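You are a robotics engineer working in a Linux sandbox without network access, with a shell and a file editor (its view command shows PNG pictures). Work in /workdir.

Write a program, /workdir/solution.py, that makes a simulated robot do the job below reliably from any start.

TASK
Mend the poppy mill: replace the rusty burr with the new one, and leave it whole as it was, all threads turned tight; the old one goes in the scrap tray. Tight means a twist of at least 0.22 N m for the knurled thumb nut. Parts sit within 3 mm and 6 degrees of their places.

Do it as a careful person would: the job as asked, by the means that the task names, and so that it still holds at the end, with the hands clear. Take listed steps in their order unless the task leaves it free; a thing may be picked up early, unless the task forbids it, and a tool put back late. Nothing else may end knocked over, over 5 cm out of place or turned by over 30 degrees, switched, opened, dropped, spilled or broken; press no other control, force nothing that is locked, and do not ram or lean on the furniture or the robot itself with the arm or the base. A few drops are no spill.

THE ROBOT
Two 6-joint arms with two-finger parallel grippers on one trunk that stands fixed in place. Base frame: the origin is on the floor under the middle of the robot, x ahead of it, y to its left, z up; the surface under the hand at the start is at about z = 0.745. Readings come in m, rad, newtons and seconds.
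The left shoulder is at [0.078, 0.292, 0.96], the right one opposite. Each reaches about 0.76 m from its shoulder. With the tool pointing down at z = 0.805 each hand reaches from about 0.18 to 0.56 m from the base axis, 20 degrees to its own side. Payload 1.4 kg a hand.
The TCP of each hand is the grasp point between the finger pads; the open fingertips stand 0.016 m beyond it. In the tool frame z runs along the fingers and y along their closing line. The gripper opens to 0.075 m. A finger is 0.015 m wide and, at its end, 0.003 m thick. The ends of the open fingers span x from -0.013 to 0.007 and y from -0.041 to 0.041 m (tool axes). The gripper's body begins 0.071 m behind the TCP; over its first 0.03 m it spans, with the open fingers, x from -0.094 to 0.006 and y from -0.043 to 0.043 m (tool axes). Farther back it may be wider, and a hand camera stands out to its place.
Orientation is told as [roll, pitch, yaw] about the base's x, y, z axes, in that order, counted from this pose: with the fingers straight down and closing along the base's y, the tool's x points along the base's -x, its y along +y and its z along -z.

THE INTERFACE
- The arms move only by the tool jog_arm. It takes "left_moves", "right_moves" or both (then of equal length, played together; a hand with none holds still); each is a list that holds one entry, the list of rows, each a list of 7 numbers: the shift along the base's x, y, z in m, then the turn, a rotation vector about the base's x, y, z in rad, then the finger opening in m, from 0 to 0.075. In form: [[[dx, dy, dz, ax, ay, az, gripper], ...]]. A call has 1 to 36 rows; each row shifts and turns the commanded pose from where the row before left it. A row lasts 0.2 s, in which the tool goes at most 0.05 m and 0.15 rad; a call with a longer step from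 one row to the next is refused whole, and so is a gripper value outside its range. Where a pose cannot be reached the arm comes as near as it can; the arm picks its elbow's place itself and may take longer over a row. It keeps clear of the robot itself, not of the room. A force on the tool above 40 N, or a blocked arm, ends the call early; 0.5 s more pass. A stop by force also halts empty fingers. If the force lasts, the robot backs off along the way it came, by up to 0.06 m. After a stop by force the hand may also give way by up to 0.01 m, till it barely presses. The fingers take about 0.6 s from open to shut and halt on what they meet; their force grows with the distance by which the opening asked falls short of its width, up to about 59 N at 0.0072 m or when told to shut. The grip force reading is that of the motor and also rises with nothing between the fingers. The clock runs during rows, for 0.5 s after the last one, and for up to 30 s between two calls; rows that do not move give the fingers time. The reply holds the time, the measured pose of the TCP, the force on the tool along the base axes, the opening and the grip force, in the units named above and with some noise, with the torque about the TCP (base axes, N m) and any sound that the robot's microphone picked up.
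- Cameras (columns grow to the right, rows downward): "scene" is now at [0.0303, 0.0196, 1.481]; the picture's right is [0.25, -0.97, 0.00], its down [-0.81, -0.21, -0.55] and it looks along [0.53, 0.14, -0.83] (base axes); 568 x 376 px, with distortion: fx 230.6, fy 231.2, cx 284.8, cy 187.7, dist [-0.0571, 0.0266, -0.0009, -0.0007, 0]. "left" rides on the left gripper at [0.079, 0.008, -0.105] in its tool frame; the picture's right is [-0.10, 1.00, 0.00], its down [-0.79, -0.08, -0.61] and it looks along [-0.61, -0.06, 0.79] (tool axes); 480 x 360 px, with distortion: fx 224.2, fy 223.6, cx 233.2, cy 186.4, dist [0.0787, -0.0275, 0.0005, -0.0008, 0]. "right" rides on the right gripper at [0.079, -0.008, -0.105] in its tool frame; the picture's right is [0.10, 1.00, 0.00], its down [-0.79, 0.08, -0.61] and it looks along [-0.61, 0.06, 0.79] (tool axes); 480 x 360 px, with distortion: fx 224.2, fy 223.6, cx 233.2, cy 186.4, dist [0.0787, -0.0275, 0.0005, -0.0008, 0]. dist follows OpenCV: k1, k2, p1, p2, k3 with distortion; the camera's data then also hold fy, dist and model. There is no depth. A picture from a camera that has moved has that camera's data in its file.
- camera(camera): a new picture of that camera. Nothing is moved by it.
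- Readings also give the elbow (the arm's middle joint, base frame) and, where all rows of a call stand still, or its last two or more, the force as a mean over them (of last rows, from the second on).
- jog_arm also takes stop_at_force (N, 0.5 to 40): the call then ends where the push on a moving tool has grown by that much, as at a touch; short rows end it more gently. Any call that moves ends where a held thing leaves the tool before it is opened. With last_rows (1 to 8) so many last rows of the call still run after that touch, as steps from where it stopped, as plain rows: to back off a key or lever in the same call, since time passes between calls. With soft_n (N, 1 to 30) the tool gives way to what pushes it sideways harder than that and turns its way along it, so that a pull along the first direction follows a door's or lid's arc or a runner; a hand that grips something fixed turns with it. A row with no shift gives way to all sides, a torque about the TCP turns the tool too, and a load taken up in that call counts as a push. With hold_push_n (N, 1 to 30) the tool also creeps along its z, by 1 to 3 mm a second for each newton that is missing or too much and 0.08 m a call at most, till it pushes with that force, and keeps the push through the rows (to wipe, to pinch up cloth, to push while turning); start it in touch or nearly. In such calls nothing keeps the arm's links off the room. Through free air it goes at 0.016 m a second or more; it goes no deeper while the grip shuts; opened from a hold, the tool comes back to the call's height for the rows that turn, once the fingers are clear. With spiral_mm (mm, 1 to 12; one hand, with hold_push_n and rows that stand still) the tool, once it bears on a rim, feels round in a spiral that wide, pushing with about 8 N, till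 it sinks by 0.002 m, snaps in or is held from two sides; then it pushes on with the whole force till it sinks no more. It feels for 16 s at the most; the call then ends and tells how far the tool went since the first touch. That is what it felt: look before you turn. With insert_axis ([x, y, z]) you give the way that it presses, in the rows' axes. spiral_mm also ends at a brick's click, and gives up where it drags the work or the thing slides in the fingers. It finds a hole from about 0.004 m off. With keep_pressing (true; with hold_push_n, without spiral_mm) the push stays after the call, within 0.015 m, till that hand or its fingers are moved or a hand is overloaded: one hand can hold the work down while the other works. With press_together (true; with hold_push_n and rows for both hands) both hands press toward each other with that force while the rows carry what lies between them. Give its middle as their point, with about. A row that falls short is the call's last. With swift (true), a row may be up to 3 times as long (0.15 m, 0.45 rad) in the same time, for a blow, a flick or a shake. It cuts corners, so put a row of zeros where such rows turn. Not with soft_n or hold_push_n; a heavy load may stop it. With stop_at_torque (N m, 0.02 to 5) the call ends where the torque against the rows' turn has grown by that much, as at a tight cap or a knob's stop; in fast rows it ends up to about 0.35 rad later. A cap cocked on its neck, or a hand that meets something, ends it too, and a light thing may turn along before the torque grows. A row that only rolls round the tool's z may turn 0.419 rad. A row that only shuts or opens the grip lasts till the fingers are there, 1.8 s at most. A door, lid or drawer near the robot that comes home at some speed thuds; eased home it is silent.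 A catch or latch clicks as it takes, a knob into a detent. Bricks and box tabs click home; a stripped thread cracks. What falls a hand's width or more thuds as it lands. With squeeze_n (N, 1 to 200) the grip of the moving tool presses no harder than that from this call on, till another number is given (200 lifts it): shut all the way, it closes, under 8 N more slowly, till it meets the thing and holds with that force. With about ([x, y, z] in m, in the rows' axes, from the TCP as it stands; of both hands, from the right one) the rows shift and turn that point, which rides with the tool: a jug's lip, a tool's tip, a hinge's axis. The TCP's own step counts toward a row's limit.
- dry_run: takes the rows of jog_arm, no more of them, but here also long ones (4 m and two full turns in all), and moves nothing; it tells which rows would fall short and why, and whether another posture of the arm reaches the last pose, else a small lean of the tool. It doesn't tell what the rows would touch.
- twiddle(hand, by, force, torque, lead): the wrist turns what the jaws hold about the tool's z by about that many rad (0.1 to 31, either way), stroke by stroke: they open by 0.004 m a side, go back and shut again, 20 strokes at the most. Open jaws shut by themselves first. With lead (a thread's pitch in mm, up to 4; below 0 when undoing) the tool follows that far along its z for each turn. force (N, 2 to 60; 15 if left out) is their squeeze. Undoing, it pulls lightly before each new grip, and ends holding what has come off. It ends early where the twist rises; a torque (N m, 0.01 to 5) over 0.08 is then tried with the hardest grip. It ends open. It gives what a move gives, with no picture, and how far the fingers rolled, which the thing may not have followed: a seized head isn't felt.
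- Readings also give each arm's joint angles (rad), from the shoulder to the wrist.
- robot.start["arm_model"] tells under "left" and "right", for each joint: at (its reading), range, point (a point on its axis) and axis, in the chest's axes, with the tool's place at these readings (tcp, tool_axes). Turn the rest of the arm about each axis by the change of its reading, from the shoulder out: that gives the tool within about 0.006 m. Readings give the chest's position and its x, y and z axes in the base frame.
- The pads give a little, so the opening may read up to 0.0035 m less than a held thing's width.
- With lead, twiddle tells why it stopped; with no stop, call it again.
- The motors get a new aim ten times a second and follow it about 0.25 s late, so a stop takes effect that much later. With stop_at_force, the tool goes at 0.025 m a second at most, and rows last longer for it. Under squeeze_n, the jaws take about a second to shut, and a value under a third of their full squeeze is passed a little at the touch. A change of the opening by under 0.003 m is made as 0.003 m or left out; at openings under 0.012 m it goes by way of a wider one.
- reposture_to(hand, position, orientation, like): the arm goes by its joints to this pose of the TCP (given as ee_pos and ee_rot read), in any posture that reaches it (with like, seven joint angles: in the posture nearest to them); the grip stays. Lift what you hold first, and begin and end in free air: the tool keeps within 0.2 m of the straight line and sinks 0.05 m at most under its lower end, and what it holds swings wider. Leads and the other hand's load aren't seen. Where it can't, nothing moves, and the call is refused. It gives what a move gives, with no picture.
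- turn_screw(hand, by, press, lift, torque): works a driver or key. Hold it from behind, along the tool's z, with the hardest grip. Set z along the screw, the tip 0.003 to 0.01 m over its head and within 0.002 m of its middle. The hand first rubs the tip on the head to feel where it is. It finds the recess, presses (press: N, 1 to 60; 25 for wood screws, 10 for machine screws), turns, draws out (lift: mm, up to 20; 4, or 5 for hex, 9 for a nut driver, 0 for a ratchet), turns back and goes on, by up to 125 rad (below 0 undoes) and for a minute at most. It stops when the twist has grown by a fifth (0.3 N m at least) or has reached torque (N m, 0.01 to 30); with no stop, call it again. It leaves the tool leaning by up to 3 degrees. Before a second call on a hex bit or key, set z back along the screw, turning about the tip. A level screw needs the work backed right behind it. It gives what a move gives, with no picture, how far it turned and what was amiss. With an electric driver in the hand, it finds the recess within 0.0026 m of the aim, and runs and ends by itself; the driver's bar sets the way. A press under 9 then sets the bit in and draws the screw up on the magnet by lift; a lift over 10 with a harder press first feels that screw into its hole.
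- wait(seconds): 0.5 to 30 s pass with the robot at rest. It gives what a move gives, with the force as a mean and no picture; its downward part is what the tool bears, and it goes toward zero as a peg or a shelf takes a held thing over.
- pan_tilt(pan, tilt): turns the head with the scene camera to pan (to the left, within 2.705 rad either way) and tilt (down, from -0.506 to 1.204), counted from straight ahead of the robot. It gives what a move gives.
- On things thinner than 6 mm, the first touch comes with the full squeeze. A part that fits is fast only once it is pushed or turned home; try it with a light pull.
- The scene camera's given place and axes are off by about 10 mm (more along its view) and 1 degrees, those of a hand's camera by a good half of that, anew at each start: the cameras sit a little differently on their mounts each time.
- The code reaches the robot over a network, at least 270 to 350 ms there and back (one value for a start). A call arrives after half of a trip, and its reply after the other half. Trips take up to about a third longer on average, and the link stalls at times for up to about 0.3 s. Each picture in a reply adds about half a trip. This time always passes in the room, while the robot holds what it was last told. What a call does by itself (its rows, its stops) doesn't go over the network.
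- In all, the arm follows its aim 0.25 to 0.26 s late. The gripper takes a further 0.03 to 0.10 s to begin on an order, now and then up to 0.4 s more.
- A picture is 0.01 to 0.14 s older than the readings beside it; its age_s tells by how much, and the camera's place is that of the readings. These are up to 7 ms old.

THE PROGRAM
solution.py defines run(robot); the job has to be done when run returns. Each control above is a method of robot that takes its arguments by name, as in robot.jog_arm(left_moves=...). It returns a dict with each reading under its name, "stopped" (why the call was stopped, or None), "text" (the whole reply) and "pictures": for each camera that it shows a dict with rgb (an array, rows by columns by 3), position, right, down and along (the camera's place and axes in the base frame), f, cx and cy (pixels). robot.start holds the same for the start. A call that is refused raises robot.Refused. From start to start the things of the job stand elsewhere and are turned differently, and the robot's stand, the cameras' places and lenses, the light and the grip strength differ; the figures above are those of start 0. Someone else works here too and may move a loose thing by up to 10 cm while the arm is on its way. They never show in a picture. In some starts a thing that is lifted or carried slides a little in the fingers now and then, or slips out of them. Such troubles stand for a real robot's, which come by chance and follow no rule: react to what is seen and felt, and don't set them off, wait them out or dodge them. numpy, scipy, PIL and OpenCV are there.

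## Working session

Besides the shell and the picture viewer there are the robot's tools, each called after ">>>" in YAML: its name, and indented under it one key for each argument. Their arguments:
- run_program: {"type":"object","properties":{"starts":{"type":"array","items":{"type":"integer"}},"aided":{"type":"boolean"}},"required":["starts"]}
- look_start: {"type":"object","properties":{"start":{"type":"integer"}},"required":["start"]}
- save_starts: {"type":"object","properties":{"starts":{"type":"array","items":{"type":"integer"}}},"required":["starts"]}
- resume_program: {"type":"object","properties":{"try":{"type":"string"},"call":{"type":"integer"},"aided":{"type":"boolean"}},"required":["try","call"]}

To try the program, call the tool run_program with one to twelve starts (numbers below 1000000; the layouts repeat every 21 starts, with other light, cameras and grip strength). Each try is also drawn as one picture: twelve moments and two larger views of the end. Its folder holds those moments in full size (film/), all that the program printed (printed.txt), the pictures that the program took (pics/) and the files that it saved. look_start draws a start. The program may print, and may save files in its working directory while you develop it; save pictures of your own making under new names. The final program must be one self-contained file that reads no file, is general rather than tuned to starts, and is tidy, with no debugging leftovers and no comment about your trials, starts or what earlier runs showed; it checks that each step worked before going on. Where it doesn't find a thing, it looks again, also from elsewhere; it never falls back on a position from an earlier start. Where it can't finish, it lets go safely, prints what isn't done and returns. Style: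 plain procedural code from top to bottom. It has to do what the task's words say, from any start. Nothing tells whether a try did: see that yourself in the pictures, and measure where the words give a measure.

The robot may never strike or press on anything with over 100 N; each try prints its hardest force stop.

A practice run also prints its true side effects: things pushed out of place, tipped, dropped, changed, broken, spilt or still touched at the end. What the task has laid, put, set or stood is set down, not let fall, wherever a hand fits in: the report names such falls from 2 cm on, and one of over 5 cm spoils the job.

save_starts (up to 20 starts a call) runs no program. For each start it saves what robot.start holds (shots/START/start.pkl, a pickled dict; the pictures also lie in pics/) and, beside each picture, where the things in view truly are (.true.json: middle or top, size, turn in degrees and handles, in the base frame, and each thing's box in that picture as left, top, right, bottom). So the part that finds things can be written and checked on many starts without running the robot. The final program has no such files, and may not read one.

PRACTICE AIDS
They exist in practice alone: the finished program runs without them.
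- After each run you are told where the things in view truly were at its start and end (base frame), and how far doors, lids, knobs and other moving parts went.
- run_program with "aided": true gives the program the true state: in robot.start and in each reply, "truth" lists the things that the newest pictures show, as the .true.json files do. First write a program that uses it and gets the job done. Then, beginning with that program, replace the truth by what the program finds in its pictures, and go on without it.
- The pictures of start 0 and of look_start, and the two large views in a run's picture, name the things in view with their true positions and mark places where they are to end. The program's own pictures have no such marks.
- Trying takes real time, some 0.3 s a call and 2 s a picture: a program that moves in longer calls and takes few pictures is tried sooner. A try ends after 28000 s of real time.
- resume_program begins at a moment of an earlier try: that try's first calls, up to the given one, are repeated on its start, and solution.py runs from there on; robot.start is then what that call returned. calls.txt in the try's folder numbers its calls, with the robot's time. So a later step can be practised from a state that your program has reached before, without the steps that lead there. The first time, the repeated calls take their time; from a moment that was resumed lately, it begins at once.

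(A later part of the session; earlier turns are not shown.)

View /tmp/m.png

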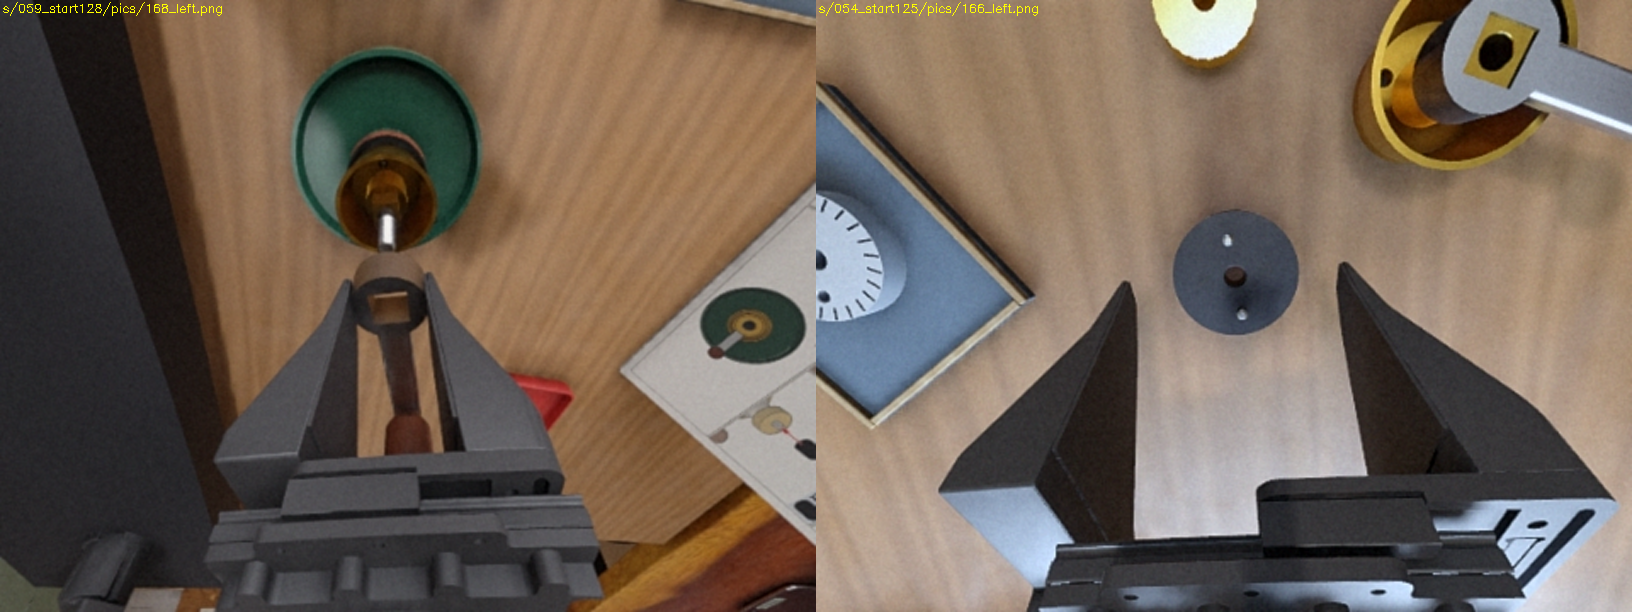

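```bash
cd /workdir; wc -l src/*.py; cat src/d_steps.py
```

```text
  517 src/a_base.py
  416 src/b_vision.py
  134 src/c_plan.py
  855 src/d_steps.py
 1922 total


# ---------------------------------------------------------------- finding things

def find_from_head(things):
    for pan, tilt in ((0.1, 0.95), (0.45, 0.9), (-0.3, 0.9), (0.1, 0.75)):
        read(world.robot.pan_tilt(pan=pan, tilt=tilt))
        view = look_from_head()
        for thing in things:
            thing.p = np.array([0.45, 0.05, BOARD_FLOOR * (thing is world.new)])
            score, thing.p, thing.R = sweep(view, thing, (0.21, 0.48))
            if score > 0.55:
                things = [other for other in things if other is not thing]
        if not things:
            return
    raise Trouble("the " + " and the ".join(thing.name for thing in things) + " cannot be found")


def calibrate(arm, thing, height, angles):
    """Look at a thing from several sides (yaw, lean) to learn the arm's errors. Gives the views."""
    views, mounted = [], False
    for number, (yaw, lean) in enumerate(angles * 2):
        gaze(arm, thing.p + 0.25 * height * UP, yaw * DEG * arm.side, lean * DEG, height + (0 if views else 0.035))
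        mounted = mounted or calibrate_camera(arm)
        if mounted:
            view = look(arm)
            views += [view] * sight(arm, view, thing, 0.12 * (number > len(views)))
        if len(views) == len(angles):
            return views
    raise Trouble(f"the {arm.name} camera does not make out the {thing.name}")


def find_crank(views):
    sightings = [(measure_yaw(view, world.hopper, np.pi), yaw_of(world.hopper.R)) for view in views]
    score, yaw = max(sightings)
    if not score:
        raise Trouble("the crank cannot be made out")
    world.hopper.R = turn(yaw * UP)


def check_mill(arm):
    """A picture that shows the mill where it stood, taken from where the hand is."""
    for _ in range(2):
        view = look(arm)
        if arm.part:
            sight_held(arm, view)
        if sight(arm, view, world.foot):
            world.foot.doubt = 0.0
            return view
    world.foot.doubt = 0.01
    raise Trouble("the mill is not seen where it stood")


def find_on_table(arm, thing):
    """Look for a thing from where the hand is, then from above and from other sides."""
    for yaw, lean, reach in ((None, None, 0.02), (0, 5, 0.12), (60, 0, 0.12), (-60, 0, 0.2)):
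        if yaw is not None:
            gaze(arm, thing.p, yaw * DEG, lean * DEG, 0.21)
        view = look(arm)
        if sight(arm, view, thing, reach):
            return view
        thing.doubt = max(thing.doubt, 0.01)
    if thing.seat and not in_tray(thing):
        thing.place = "lost"
    raise Trouble(f"the {thing.name} cannot be found")


def find_neighbours(arm, part):
    """Look again for the parts that were left near this one, as they may have been moved."""
    for other in world.things:
        if other.seat and other is not part and other.place == "table" and norm(other.p - part.p) < 0.17:
            find_on_table(arm, other)


# ---------------------------------------------------------------- taking and leaving parts

def grasp(arm, part):
    """Shut the fingers on a part, which settles between them. Tells whether they hold it, and
    not so deep that they could have caught the part under it as well."""
    set_fingers(arm, 0.0)
    deep = part.place == "mill" and arm.p[2] < part.p[2] + part.grip - 0.0028
    if deep or not -0.0045 < arm.width - part.width < 0.0008:
        set_fingers(arm, opening_for(part))
        return False
    closing, axis = arm.R[:, 1], part.R[:, 2]
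    R = turn(np.cross(closing, axis) * (closing @ axis)) @ part.R
    middle = arm.R.T @ (part.p + part.grip * axis - arm.p) * [1, 0, 1]
    arm.hold_R = arm.R.T @ R
    arm.hold_p = middle - part.grip * arm.hold_R[:, 2]
    arm.part, arm.hold_share, arm.checked_at, part.place, part.holder = part, 0.0, None, "hand", arm
    set_joints(arm, arm.q)
    return True


def release(arm, place, p):
    """Ease off first, or the hand would shoot on when the fingers open."""
    set_fingers(arm, 0.0)
    part, arm.part, arm.load, arm.checked_at = arm.part, None, 0.0, None
    part.place, part.p, part.R, part.doubt = place, p, turn(yaw_of(part.R) * UP), 3 * MM
    world.stack += [part] * (place == "mill")
    set_fingers(arm, opening_for(part))


def held_pose(arm, place, yaw):
    """The hand's pose, at a given yaw, that has the held part upright at a place."""
    R = turn((yaw + yaw_of(arm.part.R) - yaw_of(arm.R)) * UP) @ arm.hold_R.T
    return place - R @ arm.hold_p, R


def held_lean(arm):
    axis = arm.hold_R[:, 2]
    return np.arctan2(-axis[0], -axis[2])


def lay(arm, place, yaw):
    """Lower the held part until it bears on what is under it, and let go."""
    part, (p, R) = arm.part, held_pose(arm, place, yaw)
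    if norm(part.p - place) > 0.02 or norm(turn_of(R @ arm.R.T)) > 0.2:
        travel(arm, p + 0.012 * UP, R)
    go(arm, p - MM * UP, R, step=0.008, push=2.5)
    press(arm, 7)
    release(arm, "table", np.r_[part.p[:2], place[2]])
    go(arm, arm.p + (part.bands[-1, 3] - part.grip + 0.03) * UP, arm.R)


def set_down(arm, place, yaw):
    """Lay the held part down and see that it lies there."""
    part = arm.part
    lay(arm, place, yaw)
    find_on_table(arm, part)


def laying(arm, spot, lean):
    """Choices for the hand that sets down a part held at a lean."""
    return sideways(arm, spot, [lean])[:3] if lean < -12 * DEG else ahead(arm, spot, [lean])


def parking(arm, part, near):
    """Spots and yaws at which the held part can be set down."""
    for spot in free_spots(part, near):
        for yaw, _ in attitudes(arm, part, spot, laying(arm, spot, held_lean(arm))):
            if not part.extras or norm(spot + 0.07 * heading(yaw + yaw_of(part.R) - yaw_of(arm.R)) - world.foot.p) > 0.2:
                yield spot, yaw


def any_attitude(arm, part):
    """Attitudes in which a part can be taken as it lies, only to lay it somewhere else."""
    choices = [choice for leans in ((26, 32), (12, 0, -15), (40, -22, -30), (-37,))
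               for choice in ahead(arm, part.p, np.array(leans) * DEG)]
    return attitudes(arm, part, part.p, astride(yaw_of(part.R)) if part.extras else choices)


def pick_up(arm, part, choose):
    """Take a part from the table in an attitude that choose() gives for it as it lies. On the spares
    board the fingers stay above its rim, and higher still with each try. Tells whether there was an attitude."""
    rise = 0.0015
    for _ in range(6):
        choice = next(choose(), None)
        if choice is None:
            return False
        aimed_at, aimed_yaw, R = part.p, yaw_of(part.R), attitude(*choice)
        hover = grip_of(part) + (part.bands[-1, 3] - part.grip + 0.03) * UP
        travel(arm, hover, R)
        view = find_on_table(arm, part)
        if part.marks is not None:
            R_known = part.R
            measure_yaw(view, part, np.pi if part.extras else np.pi / 2)
            if part.extras and abs(wrap(yaw_of(part.R) - aimed_yaw)) < 7 * DEG:
                part.R = R_known
        if norm(part.p - aimed_at) > 0.015 or abs(wrap(yaw_of(part.R) - aimed_yaw)) > 6 * DEG:
            continue
        if norm(arm.p - hover) > 0.03:
            travel(arm, hover, R)
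        arm.opening = opening_for(part)
        boarded = part is world.new and part.p[2] > 0
        overshoot = 2 * MM if boarded or abs(choice[1]) > 35 * DEG else 5 * MM
        if not reach_down(arm, grip_of(part) + rise * boarded * UP, R, overshoot):
            travel(arm, hover, R)
            find_neighbours(arm, part)
        elif grasp(arm, part):
            go(arm, arm.p + 0.015 * UP, arm.R, step=0.01, free=False)
            return True
        rise = min(rise + 0.0015, 0.004)
    raise Trouble(f"the {part.name} cannot be picked up")


# ---------------------------------------------------------------- taking the mill apart

def above_seat(part):
    return world.foot.p + min(part.p[2] + part.grip + 0.03, AXLE_TOP + 0.012 + part.grip) * UP


def grip_on_mill(part):
    """Grip the topmost part of the mill. Gives the yaw at which the hand can lift it."""
    arm = world.left
    yaw, lean = mill_attitude(part)
    for _ in range(4):
        travel(arm, above_seat(part), attitude(yaw, lean))
        view = check_mill(arm)
        if part.marks is not None and not part.extras:
            measure_yaw(view, part, np.pi / 2)
        arm.opening = opening_for(part)
        go_exactly(arm, part.p + part.grip * UP, attitude(yaw, lean), 2 * MM, step=0.015)
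        if grasp(arm, part):
            world.stack.pop()
            return yaw
    if part.holder:
        world.stack.pop().place = "lost"
    raise Trouble(f"the {part.name} cannot be gripped")


def loosen(part):
    """Raise the gripped part a little, pulling harder by steps. Tells whether it came."""
    arm, height = world.left, part.p[2]
    pose = held_pose(arm, world.foot.p + (height + 0.008) * UP, yaw_of(arm.R))
    for pull in (12, 18) if part is world.cap else (4, 8, 12):
        go(arm, *pose, step=0.004, push=-pull)
        if part.p[2] < height + 0.005 and pull > 4:
            rock(arm, -pull)
        if part.p[2] > height + 0.005:
            return True
    return False


def pull_off(part):
    """Lift the topmost part off the axle. Tells whether it came; if not, it is let go again."""
    arm, place, untouched = world.left, part.p, part.holder is None
    yaw = grip_on_mill(part)
    if untouched:
        note_yaws(part)
    if not loosen(part):
        release(arm, "mill", place)
        return False
    lift_clear(part, yaw)
    check_mill(arm)
    return True


def lift_clear(part, yaw):
    arm = world.left
    for pull in (0, 3, 7, 18 if part is world.cap else 9):
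        go(arm, *held_pose(arm, world.foot.p + (AXLE_TOP + 0.009) * UP, yaw), step=0.015, push=-pull, free=False)
        if part.p[2] > AXLE_TOP + 0.002:
            return
    raise Trouble(f"the {part.name} does not come off")


def note_yaws(part):
    """A part on the mill tells how its pins or holes have turned its neighbour. The runner's pins
    show that more exactly than the hopper's loose crank."""
    if part is world.hopper:
        world.hopper_yaw, world.runner.R = yaw_of(part.R), turn(yaw_of(part.R) * UP)
    if part is world.runner:
        play = wrap(yaw_of(part.R) - world.hopper_yaw, np.pi)
        world.hopper.R = turn(play * (abs(play) < 10 * DEG) * UP) @ world.hopper.R
        world.hopper_yaw = yaw_of(part.R)
    if part is world.old:
        world.foot.R = turn(yaw_of(part.R) * UP)


def park(part, near):
    arm = world.left
    set_down(arm, *first(parking(arm, part, near), f"park the {part.name}"))


def nut_strokes():
    """The yaws between which the hand can swing round the nut, and the lean that this takes."""
    arm, p = world.left, world.foot.p + 0.142 * UP
    out = bearing(arm, p)
    options = ((out - span * DEG, out + span * DEG, lean * DEG)
               for room in (0.22, 0.12, 0.03) for span in (105, 90, 75, 60, 45) for lean in (0, 8, 14, 20, 26, 32)
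               if all(joints_for(arm, p + rise * UP, attitude(out + share * span * DEG, lean * DEG))[1] > room
                      for share, rise in ((1, 0), (-1, 0), (0, 0.03), (0.5, 0), (-0.5, 0))))
    return first(options, "turn the nut")


def swing(arm, p, yaw, lean, swing_step, **options):
    """Turn the hand about an upright axis through a point."""
    out = bearing(arm, p)
    path = [arm.q]
    for share in np.linspace(0, 1, 13)[1:]:
        between = (1 - share) * (out + wrap(yaw_of(arm.R) - out)) + share * yaw
        path.append(joints_for(arm, p, attitude(between, lean), path[-1])[0])
    drive(arm, pace(arm, path, 0.06, swing_step), swift=True, **options)


def grip_nut(yaw, lean):
    """Swing the open hand to a yaw and shut it on the nut. The hand aims off by as much as it
    missed the nut before."""
    arm, nut = world.left, world.nut
    p = nut.p + NUT_GRIP * UP
    set_fingers(arm, 0.062)
    if abs(wrap(yaw - yaw_of(arm.R))) > 0.1:
        swing(arm, p + world.nut_aim, yaw, lean, 0.42, free=False)
        world.nut_aim = np.clip(world.nut_aim + 0.8 * (p - arm.p), -0.008, 0.008)
    if norm(p - arm.p) > 0.003:
        go_exactly(arm, p, attitude(yaw, lean), 0.002)
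    set_fingers(arm, 0.0)
    if abs(arm.width - nut.width) > 0.004:
        raise Trouble("the nut is not between the fingers")


def reach_nut(lean):
    arm = world.left
    R = attitude(bearing(arm, world.nut.p), lean)
    travel(arm, world.foot.p + 0.17 * UP, R)
    check_mill(arm)
    arm.opening = 0.062
    go(arm, world.nut.p + NUT_GRIP * UP, R, step=0.015)
    world.nut_aim = np.zeros(3)


def unscrew():
    """Turn the nut a little past the end of its thread. On the last stroke the hand pulls lightly,
    as a freed nut that sinks back onto the thread locks there."""
    arm, nut = world.left, world.nut
    low, high, lean = nut_strokes()
    reach_nut(lean)
    turns = (loose_seat(nut) - nut.p[2]) / PITCH + 0.25
    strokes = int(np.ceil(2 * np.pi * turns / (high - low)))
    for pull in [0.0] * (strokes - 1) + [0.004]:
        grip_nut(low, lean)
        nut.p = np.r_[nut.p[:2], min(nut.p[2] + PITCH * turns / strokes, loose_seat(nut))]
        swing(arm, nut.p + (NUT_GRIP + pull) * UP, low + 2 * np.pi * turns / strokes, lean, 0.3, free=False)
    set_fingers(arm, opening_for(nut))


def take_off(part):
    """Take the topmost part off the mill and leave it on the table."""
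    if part.place == "mill":
        if part is world.nut and part.p[2] < loose_seat(part) - 1e-6:
            unscrew()
        if not pull_off(part):
            if part is world.nut:
                part.p = part.p - 0.25 * PITCH * UP
            raise Trouble(f"the {part.name} does not come loose")
    if part.place == "hand" and part is world.old:
        set_down(world.left, *first(handover_spots(), "hand over the rusty burr"))
    if part.place == "hand":
        park(part, world.foot.p - 0.12 * heading(bearing(world.left, world.foot.p)))


# ---------------------------------------------------------------- the rusty burr

def tray_attitude(leans, spare):
    """An attitude in which the right hand reaches over the scrap tray with a length to spare."""
    arm = world.right
    p = world.tray.p + 0.06 * UP + spare * heading(bearing(arm, world.tray.p))
    return first((choice for choice in ahead(arm, p, leans) if joints_for(arm, p, attitude(*choice))[1] > 0.03),
                 "reach the scrap tray")


def tray_lean():
    return tray_attitude(np.array([24, 30, 36, 42]) * DEG, 0.025)[1]


def handover_spots():
    """Spots, with the left hand's yaw, where that hand can leave the rusty burr and the right one can take it."""
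    left, right = world.left, world.right
    left_lean, right_lean = held_lean(left) if left.part else -20 * DEG, tray_lean()
    for spot in free_spots(world.old, world.handover):
        if any(attitudes(right, world.old, spot, ahead(right, spot, [right_lean]))):
< truncated lines 369-496 >
...      carry_over_axle(yaw)
                continue
            if norm(miss) > 0.005 or norm(part.R[:2, 2]) > 2 * DEG:
                go(arm, *held_pose(arm, foot.p + offset + above, yaw), step=0.01)
            nudge(arm, arm.p + foot.p + offset + above - part.p, 0.5 * MM, 2.5 * MM)
            if norm(miss[:2]) < 0.004:
                break
        if norm((part.p - foot.p - offset)[:2]) > 0.007:
            raise Trouble(f"the {part.name} does not get over the axle")
        for _ in range(4):
            height = part.p[2]
            dip(arm, max(height - AXLE_TOP, 0) + 0.007, push=2.5)
            if part.p[2] > height - MM or part.p[2] < AXLE_TOP - 0.005:
                break
        if on_axle(part) and part.p[2] < AXLE_TOP - 0.005:
            return
        dip(arm, part.p[2] - above[2], push=-1)
    raise Trouble(f"the {part.name} does not go onto the axle")


def lower(height, yaw):
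    """Slide the held part down the axle, to about a height, till it bears on something."""
    arm = world.left
    if arm.part.p[2] > height + 0.016:
        go(arm, *held_pose(arm, world.foot.p + (height + 0.008) * UP, yaw), step=0.015, free=False)
    go(arm, *held_pose(arm, world.foot.p + height * UP, yaw), step=0.004, push=3)
    press(arm, 8)


def try_on_pins(seat, yaw):
    """Hold the part above its pins, turn it to a yaw and work it down. Gives the height at which it stays."""
    arm, above = world.left, world.foot.p + (seat + PIN + 0.008) * UP
    rising = arm.part.p[2] < above[2]
    go(arm, *held_pose(arm, above, yaw_of(arm.R)), step=0.005 if rising else 0.015, push=-3 * rising, free=False)
    go(arm, *held_pose(arm, above, yaw), free=False)
    lower(seat + 0.002, yaw)
    rock(arm, 12)
    press(arm, 8)
    return arm.part.p[2]


def drop_onto_pins(seat, yaw):
    """The held part is first set on top of its pins, turned out of line, so that the drop onto them
    can be told from that height."""
    arm, above = world.left, world.foot.p + (seat + PIN + 0.008) * UP
    rooms = {extra: joints_for(arm, *held_pose(arm, above, yaw + extra * DEG))[1] for extra in (0, 3, -3, 6, -6, 9, -9, 14, -14)}
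    on_pins = try_on_pins(seat, yaw + max((14, -14), key=rooms.get) * DEG)
    for extra in (extra * DEG for extra, room in rooms.items() if room > -0.03):
        height = try_on_pins(seat, yaw + extra)
        if height < on_pins - 0.6 * PIN:
            return
        on_pins = max(on_pins, height)
    raise Trouble(f"the {arm.part.name} does not drop onto its pins")


def is_home(part):
    """Whether a part on the axle has come down to its seat. The cap must also have snapped on."""
    return part.p[2] < loose_seat(part) + 0.006 and (part is not world.cap or world.cap_fast)


def slide_home(part, seat):
    arm, key = world.left, keyed_yaw(part)
    yaw = yaw_of(arm.R) + (wrap(key[0] - yaw_of(part.R), key[1]) if key else 0)
    if part in (world.new, world.hopper):
        return drop_onto_pins(seat, yaw)
    lower(seat, yaw)
    for push in (16, 24, 30):
        if not is_home(part):
            rock(arm, push)
    if not is_home(part):
        raise Trouble(f"the {part.name} does not go home")


def put_on(part):
    """Put a part on the mill. One that has slipped down the axle is gripped there and set home.
    A nut that sinks past the start of its thread is upside down."""
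    arm, seat = world.left, loose_seat(part)
    if part.place == "mill":
        grip_on_mill(part)
    else:
        yaw, lean = mill_attitude(part)
        fetch(part, yaw, lean)
        thread_on(part, yaw)
    slide_home(part, seat)
    if part is world.nut and part.p[2] < seat - 0.005:
        lift_clear(part, yaw_of(arm.R))
        park(part, part.p)
        tumble(part)
        stand_up(part)
        raise Trouble("the nut was upside down")
    release(arm, "mill", world.foot.p + seat * UP)
    go(arm, above_seat(part), arm.R, step=0.02)
    view = check_mill(arm)
    if part is world.runner:
        part.R = turn(world.crank_yaw * UP)
        measure_yaw(view, part, 20 * DEG)


def twist(arm):
    """The clockwise torque on what the hand holds, from how far the wrist falls short of its aim."""
    return STIFFNESS[5] * (arm.side * (arm.q + arm.bias - arm.command)[5] - arm.friction[5])


def screw_down():
    arm, nut = world.left, world.nut
    low, high, lean = nut_strokes()
    reach_nut(lean)
    turns, felt = FREE_TURNS - (nut.p[2] - nut.seat) / PITCH, 0.0
    while turns < FREE_TURNS + 3:
        grip_nut(high, lean)
        yaw = high
        while yaw > low + 0.01:
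            safe = 2 * np.pi * (FREE_TURNS - 0.9 - turns)
            step = min(yaw - low, 0.25 if felt > 0.16 else max(safe, 0.8))
            yaw, turns = yaw - step, turns + step / (2 * np.pi)
            nut.p = np.r_[nut.p[:2], max(nut.p[2] - PITCH * step / (2 * np.pi), nut.seat)]
            swing(arm, nut.p + NUT_GRIP * UP, yaw, lean, 0.3, free=False)
            if turns > FREE_TURNS - 1:
                send(arm, [arm.command])
            felt = max(twist(arm), felt * (turns > FREE_TURNS - 0.5))
            if felt > TWIST:
                set_fingers(arm, opening_for(nut))
                if turns < FREE_TURNS - 2:
                    raise Trouble("the nut binds too high up")
                nut.p = world.foot.p + nut.seat * UP
                return
    raise Trouble("the nut does not get tight")


def finish():
    gaze(world.left, world.foot.p + 0.08 * UP, 0, 15 * DEG, 0.2)
    check_mill(world.left)
    rest(world.left)


# ---------------------------------------------------------------- when a step goes wrong

def empty_hand(arm):
    """Set down what the hand holds, on the mill if it is nearly home there, and take the hand away."""
    part = arm.part
    if part and on_axle(part) and part.p[2] < min(loose_seat(part) + 0.015, AXLE_TOP - 0.005):
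        press(arm, 5)
        release(arm, "mill", world.foot.p + loose_seat(part) * UP)
    elif part:
        if on_axle(part):
            lift_clear(part, yaw_of(arm.R))
        set_down(arm, *first(parking(arm, part, arm.p), f"set down the {part.name}"))
    set_fingers(arm, max(arm.width, 0.062))
    rest(arm)
    settle(arm)


def let_go(arm):
    """Lower what the hand holds until it bears on anything, open the fingers and take the hand away."""
    for _ in range(10):
        height = arm.p[2]
        if arm.part:
            dip(arm, 0.02, push=4)
        if arm.p[2] > height - 0.005:
            break
    arm.part = None
    set_fingers(arm, WIDE_OPEN)
    rest(arm)


def find_mill():
    """Look at the mill afresh, as it may have been moved or turned. Gives a slanted view and one from above."""
    views = []
    for yaw, lean in ((0, 10), (105, -20)):
        gaze(world.left, world.foot.p + 0.05 * UP, yaw * DEG, lean * DEG, 0.22)
        views.append(find_on_table(world.left, world.foot))
    return views


def is_small(part):
    return part in (world.collar, world.nut, world.cap)


def felt_on_axle(part):
    """Whether the fingers meet a part at its place on the mill. They stop short of the bare axle."""
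    arm, R = world.left, attitude(*mill_attitude(part))
    travel(arm, above_seat(part), R)
    check_mill(arm)
    arm.opening = opening_for(part)
    go_exactly(arm, world.foot.p + (loose_seat(part) + part.grip) * UP, R, 2 * MM, step=0.015)
    set_fingers(arm, part.width - 0.009)
    felt = arm.width > part.width - 0.006
    set_fingers(arm, opening_for(part))
    return felt


def find_on_axle(view, part):
    """See if a lost part has slid down the axle, onto its seat or onto the tips of the pins there.
    The small parts hardly show there, so the fingers feel for them."""
    if is_small(part):
        found, height = felt_on_axle(part), loose_seat(part)
    else:
        doubt = np.diag(np.repeat([1.5 * MM, 0.002], 3) ** 2)
        share, height = max((fit(view, altered(part, p=world.foot.p + z * UP, R=np.eye(3), extras=[]), doubt)[0], z)
                            for z in part.seat + np.array([0, PIN]))
        found = share > 0.65
    if found:
        part.place, part.p, part.R = "mill", world.foot.p + height * UP, turn(yaw_of(part.R) * UP)
        world.stack.append(part)


def find_fallen(part):
    """Look for a lost part on the table, first under where it was last."""
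    arm, under = part.holder or world.left, part.p * [1, 1, 0]
    spots = sorted(np.mgrid[0.28:0.56:0.26, -0.24:0.54:0.25, 0:1].reshape(3, -1).T, key=lambda spot: norm(spot - under))
    for spot, yaw, reach in [(under, 0, 0.06), (under, 70, 0.12), (under, -70, 0.12)] + [(spot, 0, 0.16) for spot in spots]:
        part.p, part.R, part.doubt = spot, turn(yaw_of(part.R) * UP), 0.02
        if spot[1] * arm.side < -0.15:
            rest(arm)
            arm = world.left if arm is world.right else world.right
        gaze(arm, spot, yaw * DEG, 5 * DEG, 0.21)
        view = look(arm)
        if (len(part.tilts) and sight_tipped(view, part, reach)) or sight(arm, view, part, reach):
            part.place = "table"
            return rest(arm)
    part.p = under
    raise Trouble(f"the {part.name} cannot be found")


def stand_hopper_up():
    arm, hopper = world.left, world.hopper
    if not pick_up(arm, hopper, lambda: any_attitude(arm, hopper)):
        raise Trouble("the tipped hopper is out of reach")
    sight_held(arm, look(arm))
    park(hopper, hopper.p)


def tumble(part):
    """Take a small part that lies the wrong way by its sides, and lay it down with the hand leant over
    the other way. That stands it up if it lay on its side, and lays it on its side if it was upside down."""
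    arm = world.left

    def suitable():
        if is_upright(part):
            return attitudes(arm, part, part.p, sideways(arm, part.p, [LEAN_BACK, LEAN_FORTH]))
        ways = [(0, LEAN_BACK), (np.pi, LEAN_FORTH), (np.pi, LEAN_BACK), (0, LEAN_FORTH)]
        return (choice for share in (1, 0.5, 0.1) for side, lean in ways
                for choice in attitudes(arm, part, part.p, [(yaw_of(part.R) + side, share * lean)]))

    if not pick_up(arm, part, suitable) and not pick_up(arm, part, lambda: any_attitude(arm, part)):
        raise Trouble(f"the fallen {part.name} is out of reach")
    lean = LEAN_BACK if arm.R[2, 0] < 0 else LEAN_FORTH
    arm.hold_R = attitude(np.pi * (lean < 0), lean).T
    arm.hold_p = -part.grip * arm.hold_R[:, 2]
    set_joints(arm, arm.q)
    spots = ((spot, yaw) for spot in free_spots(part, part.p) for yaw, _ in sideways(arm, spot, [0])
             if all(any(attitudes(arm, part, spot, [(yaw, limit)])) for limit in (LEAN_BACK, LEAN_FORTH)))
    lay(arm, *first(spots, f"turn the {part.name} over"))


def stand_up(part):
    """Look straight down on a small part, and turn it till it is seen to stand upright."""
    arm = world.left
    for _ in range(8):
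        gaze(arm, part.p * [1, 1, 0], 100 * DEG, -22 * DEG, 0.06)
        view = look(arm)
        if not sight_tipped(view, part, 0.03):
            part.p, part.R = part.p * [1, 1, 0], turn(yaw_of(part.R) * UP)
            if not sight(arm, view, part, 0.03):
                find_fallen(part)
                continue
            if part is not world.cap or not shows_bore(view, part):
                return
        tumble(part)
    raise Trouble(f"the {part.name} cannot be stood up")


def recover(parts):
    """Get back to a known state, with the hands empty, every part found, and those of the step upright."""
    for arm in sorted((world.left, world.right), key=lambda arm: arm.part is None):
        empty_hand(arm)
    if world.crank_yaw is not None:
        views = find_mill()
        for part in world.things:
            if part.place == "lost" and norm((part.p - world.foot.p)[:2]) < 0.03:
                find_on_axle(views[0], part)
        if world.hopper.place == "mill":
            find_crank(views)
        for part in world.things:
            if part.place == "lost":
                find_fallen(part)
        if not is_upright(world.hopper):
            stand_hopper_up()
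        for part in parts:
            if is_small(part) and part.place == "table":
                stand_up(part)


# ---------------------------------------------------------------- the job

def set_up(robot):
    world.robot = robot
    world.left, world.right = make_arm(robot.start, "left", 1), make_arm(robot.start, "right", -1)
    make_things()
    read(robot.start)
    for arm in (world.left, world.right):
        arm.command = arm.q
        p, R, _ = forward(arm, arm.q)
        view = make_view(robot.start["pictures"][arm.name])
        arm.camera_p, arm.camera_R = R.T @ (view.p - p) - GRIP_POINT, R.T @ view.R
        arm.stated_camera_R = arm.camera_R


def survey():
    rest(world.right)
    rest(world.left)
    world.crank_yaw = None
    find_from_head([world.foot, world.new, world.tray])
    world.foot.R, world.new.doubt, world.tray.doubt = np.eye(3), 0.015, 0.015
    move_mill(world.foot.p)
    world.board = world.new.p
    find_crank(calibrate(world.left, world.foot, 0.195, [(0, 10), (-55, 12), (-105, -12), (50, 12), (105, -20)]))
    world.crank_yaw = yaw_of(world.hopper.R)
    world.handover = np.array([0.3, -0.08, 0.0])
    world.handover = first(handover_spots(), "hand over the rusty burr")[0]


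def plan():
    """The steps of the job, each with what it acts on and the words for it."""
    parts = [world.runner, world.hopper, world.collar, world.nut, world.cap]
    steps = [(survey, [], "finding the things")]
    steps += [(take_off, [part], f"taking off the {part.name}") for part in parts[::-1] + [world.old]]
    steps += [(scrap_rusty_burr, [], "putting the rusty burr in the scrap tray")]
    steps += [(put_on, [part], f"putting on the {part.name}") for part in [world.new] + parts]
    steps.insert(-1, (screw_down, [], "turning the nut tight"))
    return steps + [(finish, [], "checking the mill")]


def attempt(step, parts):
    """Do a step, up to six times. Tells whether it worked."""
    world.body_margin = 0.0
    for number in range(6):
        try:
            if number:
                recover(parts)
            step(*parts)
            return True
        except (Trouble, world.robot.Refused, np.linalg.LinAlgError) as trouble:
            print(f"Trouble: {trouble}.")
    return False


def give_up(undone):
    print("Not done: " + ", ".join(undone) + ".")
    for arm in sorted((world.left, world.right), key=lambda arm: arm.part is None):
        for way_out in (empty_hand, let_go, let_go):
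            try:
                way_out(arm)
                break
            except (Trouble, world.robot.Refused, np.linalg.LinAlgError) as trouble:
                print(f"The {arm.name} hand is not clear yet: {trouble}.")


def run(robot):
    set_up(robot)
    steps = plan()
    for number, (step, parts, _) in enumerate(steps):
        if not attempt(step, parts):
            give_up([words for _, _, words in steps[number:]])
            return
    print("The mill is mended and the rusty burr is in the scrap tray.")
```

```bash
cd /workdir; sed -n 365,500p src/d_steps.py; cat src/c_plan.py
```

```text
def take_over_rusty_burr():
    """Get the rusty burr into the right hand. Where that cannot reach it, the left one brings it nearer."""
    left, right, burr = world.left, world.right, world.old
    for _ in range(2):
        rest(left)
        calibrate(right, burr, 0.09, [(0, 10), (-30, 25)])
        gaze(right, world.tray.p, 0, 20 * DEG, 0.12)
        find_on_table(right, world.tray)
        if pick_up(right, burr, lambda: attitudes(right, burr, burr.p, ahead(right, burr.p, [tray_lean()]))):
            sight_held(right, look(right))
            return
        rest(right)
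        if pick_up(left, burr, lambda: any_attitude(left, burr)):
            set_down(left, *first(handover_spots(), "hand over the rusty burr"))
    raise Trouble("the right hand cannot reach the rusty burr")


def scrap_rusty_burr():
    arm, burr, tray = world.right, world.old, world.tray
    if not in_tray(burr):
        take_over_rusty_burr()
        for _ in range(4):
            aimed_at, yaw = tray.p, tray_attitude([held_lean(arm)], 0.0)[0]
            travel(arm, *held_pose(arm, tray.p + 0.045 * UP, yaw))
            find_on_table(arm, tray)
            if norm(tray.p - aimed_at) < 0.015:
                break
        go_exactly(arm, *held_pose(arm, tray.p + 0.016 * UP, yaw), 1.5 * MM, step=0.02)
        set_down(arm, tray.p + TRAY_FLOOR * UP, yaw)
    if not in_tray(burr):
        raise Trouble("the rusty burr is not in the scrap tray")
    burr.place = "tray"
    rest(arm)


# ---------------------------------------------------------------- building the mill up

def keyed_yaw(part):
    """The yaw that a part has to have on the mill, and the turn after which it looks the same."""
    if part is world.new:
        return yaw_of(world.foot.R), np.pi
    if part is world.runner:
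        return world.crank_yaw, np.pi
    if part is world.hopper:
        return yaw_of(world.runner.R), 2 * np.pi
    return None


def fetch(part, yaw, lean):
    """Pick a part up so that it suits the mill with the hand in the given attitude. Where it
    cannot be taken like that as it lies, first lay it somewhere better."""
    arm, key = world.left, keyed_yaw(part)

    def suitable():
        choices = sideways(arm, part.p, [lean])
        if key:
            choices = [(yaw + yaw_of(part.R) - key[0] + extra + slack * DEG, lean)
                       for slack in (0, 5, -5) for extra in np.arange(0, 6, key[1])]
            choices.sort(key=lambda choice: wrap(choice[0] - bearing(arm, part.p)) < 0)
        return attitudes(arm, part, part.p, choices if part.p[0] < 0.46 else [])

    def better_spots():
        for spot in free_spots(part, part.p):
            for next_yaw, _ in attitudes(arm, part, spot, sideways(arm, spot, [lean])[:2]):
                choices = ahead(arm, spot, [held_lean(arm)])
                if key:
                    lay = next_yaw - yaw + key[0] - yaw_of(part.R) + yaw_of(arm.R)
                    choices = [(lay + extra, held_lean(arm)) for extra in np.arange(0, 6, key[1])]
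                for lay_yaw, _ in attitudes(arm, part, spot, choices):
                    yield spot, lay_yaw

    for _ in range(3):
        if pick_up(arm, part, suitable):
            return
        if not pick_up(arm, part, lambda: any_attitude(arm, part)):
            break
        view = look(arm)
        if sight_held(arm, view) and part is world.new:
            measure_held_yaw(view)
        set_down(arm, *first(better_spots(), f"lay the {part.name} within reach"))
    raise Trouble(f"the {part.name} is out of reach")


def measure_held_yaw(view):
    arm = world.left
    if measure_yaw(view, arm.part, 15 * DEG):
        arm.hold_R = arm.R.T @ arm.part.R


def on_axle(part):
    return norm((part.p - world.foot.p)[:2]) < 0.012 and part.p[2] < AXLE_TOP


def carry_over_axle(yaw):
    """The hand sags on its way across, so the held part goes as high over the axle's tip as the arm reaches."""
    arm = world.left
    for rise in (0.02, 0.016, 0.012, 0.009):
        poses = [held_pose(arm, np.r_[p[:2], AXLE_TOP + rise], yaw) for p in (arm.part.p, world.foot.p)]
        if min(joints_for(arm, *pose)[1] for pose in poses) > 0.01:
            break
    for pose in poses + [held_pose(arm, world.foot.p + (AXLE_TOP + 0.008) * UP, yaw)]:
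        go(arm, *pose, step=0.02)


def thread_on(part, yaw):
    """Get the held part over the tip of the axle: look at both, then feel round the best guess."""
    arm, foot = world.left, world.foot
    radius = part.bands[:, 2].max()
    offsets = [(radius + 0.014) * heading(yaw)] + [(radius + 0.025) * heading(yaw + side * np.pi / 2) for side in (1, -1)]
    poses = [held_pose(arm, foot.p + offset + (AXLE_TOP + 0.009) * UP, yaw) for offset in offsets + [np.zeros(3)]]
    travel(arm, *first((pose for pose in poses if joints_for(arm, *pose)[1] > 0.01), "reach the axle"))
    view = check_mill(arm)
    if part is world.new:
        measure_yaw(masked(view, [part, altered(mill_shape(), bands=mill_shape().bands[-1:])]), foot, 15 * DEG)
    if part in (world.new, world.runner):
        measure_held_yaw(view)
    above = (AXLE_TOP + 0.006) * UP
    carry_over_axle(yaw)
    for offset in np.r_[np.zeros((2, 3)), circle(6) * 1.7 * MM, circle(10) * 3.2 * MM]:
        for _ in range(4):
            check_mill(arm)
            miss = foot.p + offset + above - part.p
            if norm(miss[:2]) > 0.012:
                carry_over_axle(yaw)
                continue
            if norm(miss) > 0.005 or norm(part.R[:2, 2]) > 2 * DEG:
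                go(arm, *held_pose(arm, foot.p + offset + above, yaw), step=0.01)
            nudge(arm, arm.p + foot.p + offset + above - part.p, 0.5 * MM, 2.5 * MM)
            if norm(miss[:2]) < 0.004:
                break
        if norm((part.p - foot.p - offset)[:2]) > 0.007:
            raise Trouble(f"the {part.name} does not get over the axle")
        for _ in range(4):
            height = part.p[2]


# ---------------------------------------------------------------- choosing attitudes and spots

def obstacles(ignored):
    """Upright cylinders (x, y, radius, top) round all that stands on the table but the ignored
    things. Of an ignored mill the crank's knob still counts."""
    solids = [(thing, cones(thing)) for thing in world.things
              if thing.place == "table" and thing is not world.foot and thing not in ignored]
    mill = mill_shape()
    solids.append((mill, mill.extras[-1:] if world.foot in ignored else cones(mill)))
    rows = [[*(thing.p + thing.R @ middle)[:2], max(r0, r1) * (1 if thing.power == 2 else 1.35), thing.p[2] + top]
            for thing, parts in solids for middle, (r0, _, r1, top) in parts]
    return np.array(rows + [[*world.board[:2], 0.115, 0.012]] * (world.new not in ignored)).reshape(-1, 4)


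def clearance(points, cylinders):
    beside = norm(points[:, None, :2] - cylinders[:, :2], axis=2) - cylinders[:, 2]
    return np.maximum(beside, points[:, 2:] - cylinders[:, 3]).min(initial=1.0)


def opening_for(part):
    return min(part.width + 0.022, WIDE_OPEN)


def hand_points(opening):
    return np.r_[BODY, both_fingers(subdivide(np.r_[FINGER, FINGER_ROOT], 3)[0], opening)]


def room_to_body(arm, q, hand):
    """How far the hand is from the robot's own stand and shoulder, as the robot reckons it."""
    p, R, _ = forward(arm, q)
    points = p + (GRIP_POINT + hand) @ R.T
    in_front = points[:, 0] - np.where(points[:, 2] < STAND_TOP, STAND_FRONT, SHOULDER_FRONT)
    beside = norm((points - arm.point[1])[:, :2], axis=1) - SHOULDER_RADIUS
    return min(in_front.min(), beside.min()) - world.body_margin


def attitudes(arm, part, place, choices, on_mill=False):
    """Those of the choices (yaw, lean) in which the hand can take a part at a place and lift it
    straight up without touching anything else, roomy ones first. More room is asked for where the
    part is yet to be laid, as it may come to lie a little off."""
    spare = 0.0 if on_mill or place is part.p else 0.008
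    cylinders = obstacles([part, world.foot] if on_mill else [part])
    hand = hand_points(opening_for(part))
    p = grip_of(part) if place is part.p else place + part.grip * UP
    top = (AXLE_TOP + 0.009 if on_mill else 0.09) + part.grip
    cramped = []
    for yaw, lean in choices:
        R = attitude(yaw, lean)
        if abs(wrap(yaw - bearing(arm, p))) > 120 * DEG or clearance(p + hand @ R.T, cylinders) < 0.006 + spare:
            continue
        q, room_above = joints_for(arm, np.r_[p[:2], top], R)
        q, room = joints_for(arm, p, R, q) if room_above > 0 else (q, 0.0)
        if room_to_body(arm, q, hand) < spare:
            continue
        room = min(room, room_above) - 5 * spare
        if room > 0.1:
            yield yaw, lean
        elif room > 0.01:
            cramped.append((-room, yaw, lean))
    for _, yaw, lean in sorted(cramped):
        yield yaw, lean


def first(options, what):
    for option in options:
        return option
    raise Trouble(f"there is no way to {what}")


def sideways(arm, p, leans):
    """Choices with the hand turned across the arm, where it reaches far although it leans back."""
    yaws = (95, 100, 104, 107, 110, 112, 114, 85, 70, -95, -104, -110, 50, -70, 25, -50, 0, -25)
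    return [(bearing(arm, p) + yaw * DEG, lean) for lean in leans for yaw in yaws]


def ahead(arm, p, leans):
    yaws = (0, 15, -15, 30, -30, 50, -50, 70, -70, 90, -90, 110, -110)
    return [(bearing(arm, p) + yaw * DEG, lean) for yaw in yaws for lean in leans]


def astride(crank_yaw):
    """Choices with the crank between the fingers and the hand leaning clear of its knob."""
    ways = ((0, 0), (180, 0), (0, 8), (180, 8), (180, -10), (0, 15), (180, 15), (180, -20), (0, 22), (0, 28), (180, -28))
    return [(crank_yaw + (side + skew) * DEG, lean * DEG) for skew in (0, 10, -10, 22, -22) for side, lean in ways]


def mill_attitude(part):
    """The hopper is held with the crank between the fingers. For all else the hand leans back, so
    that the axle passes in front of it and the camera looks down along the axle."""
    arm, place = world.left, world.foot.p + part.seat * UP
    choices = sideways(arm, place, np.array([-20, -26]) * DEG)
    if part is world.hopper:
        choices = astride(yaw_of(part.R if part.place == "mill" else world.runner.R))
    return first(attitudes(arm, part, place, choices, True), f"reach the {part.name} on the mill")


def free_spots(part, near):
    """Places on the bare table with room for a part and the fingers, nearest first, those by its edge last.
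    The tall hopper stays out of the hand's way at the mill, and all stays off the spot for the right hand."""
    cylinders = obstacles([])
    if part is not world.old and world.old.place == "mill":
        cylinders = np.r_[cylinders, [[*world.handover[:2], 0.11 if part.extras else 0.04, 1]]]
    if part.extras:
        cylinders = np.r_[cylinders, [[*world.foot.p[:2], 0.15, 1]]]
    spots = np.mgrid[0.26:0.43:0.02, -0.16:0.47:0.02, 0:1].reshape(3, -1).T
    by_edge = np.maximum(STAND_FRONT + world.left.errors[18] + 0.13 - spots[:, 0], 0)
    spots = spots[np.argsort(norm(spots - near, axis=1) + 4 * by_edge)]
    return [spot for spot in spots if clearance(spot[None] - UP, cylinders) > part.width / 2 + 0.04]


def gaze(arm, target, yaw, lean, height):
    """Bring the hand to where its camera sees a point just short of the finger tips, or as near
    to that as the arm reaches. The yaw is counted from the arm's own direction."""
    out = bearing(arm, target)
    R = attitude(out + yaw, lean)
    beside = np.array([0.018, 0.0, 0.0])
    ray = R @ (beside - arm.camera_p)
    p = target - R @ beside
    p = p + ray * (height - p[2]) / ray[2]
    hand, cylinders = hand_points(WIDE_OPEN), obstacles([])
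    for shift in sorted(np.arange(-0.4, 0.15, 0.01), key=abs):
        place = p + shift * heading(out)
        while clearance(place + hand @ R.T, cylinders) < 0.012:
            place = place + 0.01 * UP
        q, room = joints_for(arm, place, R)
        if room > 0.05 and room_to_body(arm, q, hand) > 0.01:
            return travel(arm, place, R)
    raise Trouble(f"the {arm.name} hand finds no place to look from")


def rest(arm):
    travel(arm, np.array([0.24, 0.47 * arm.side, 0.22]), attitude(0.6 * arm.side, 0.1))
```

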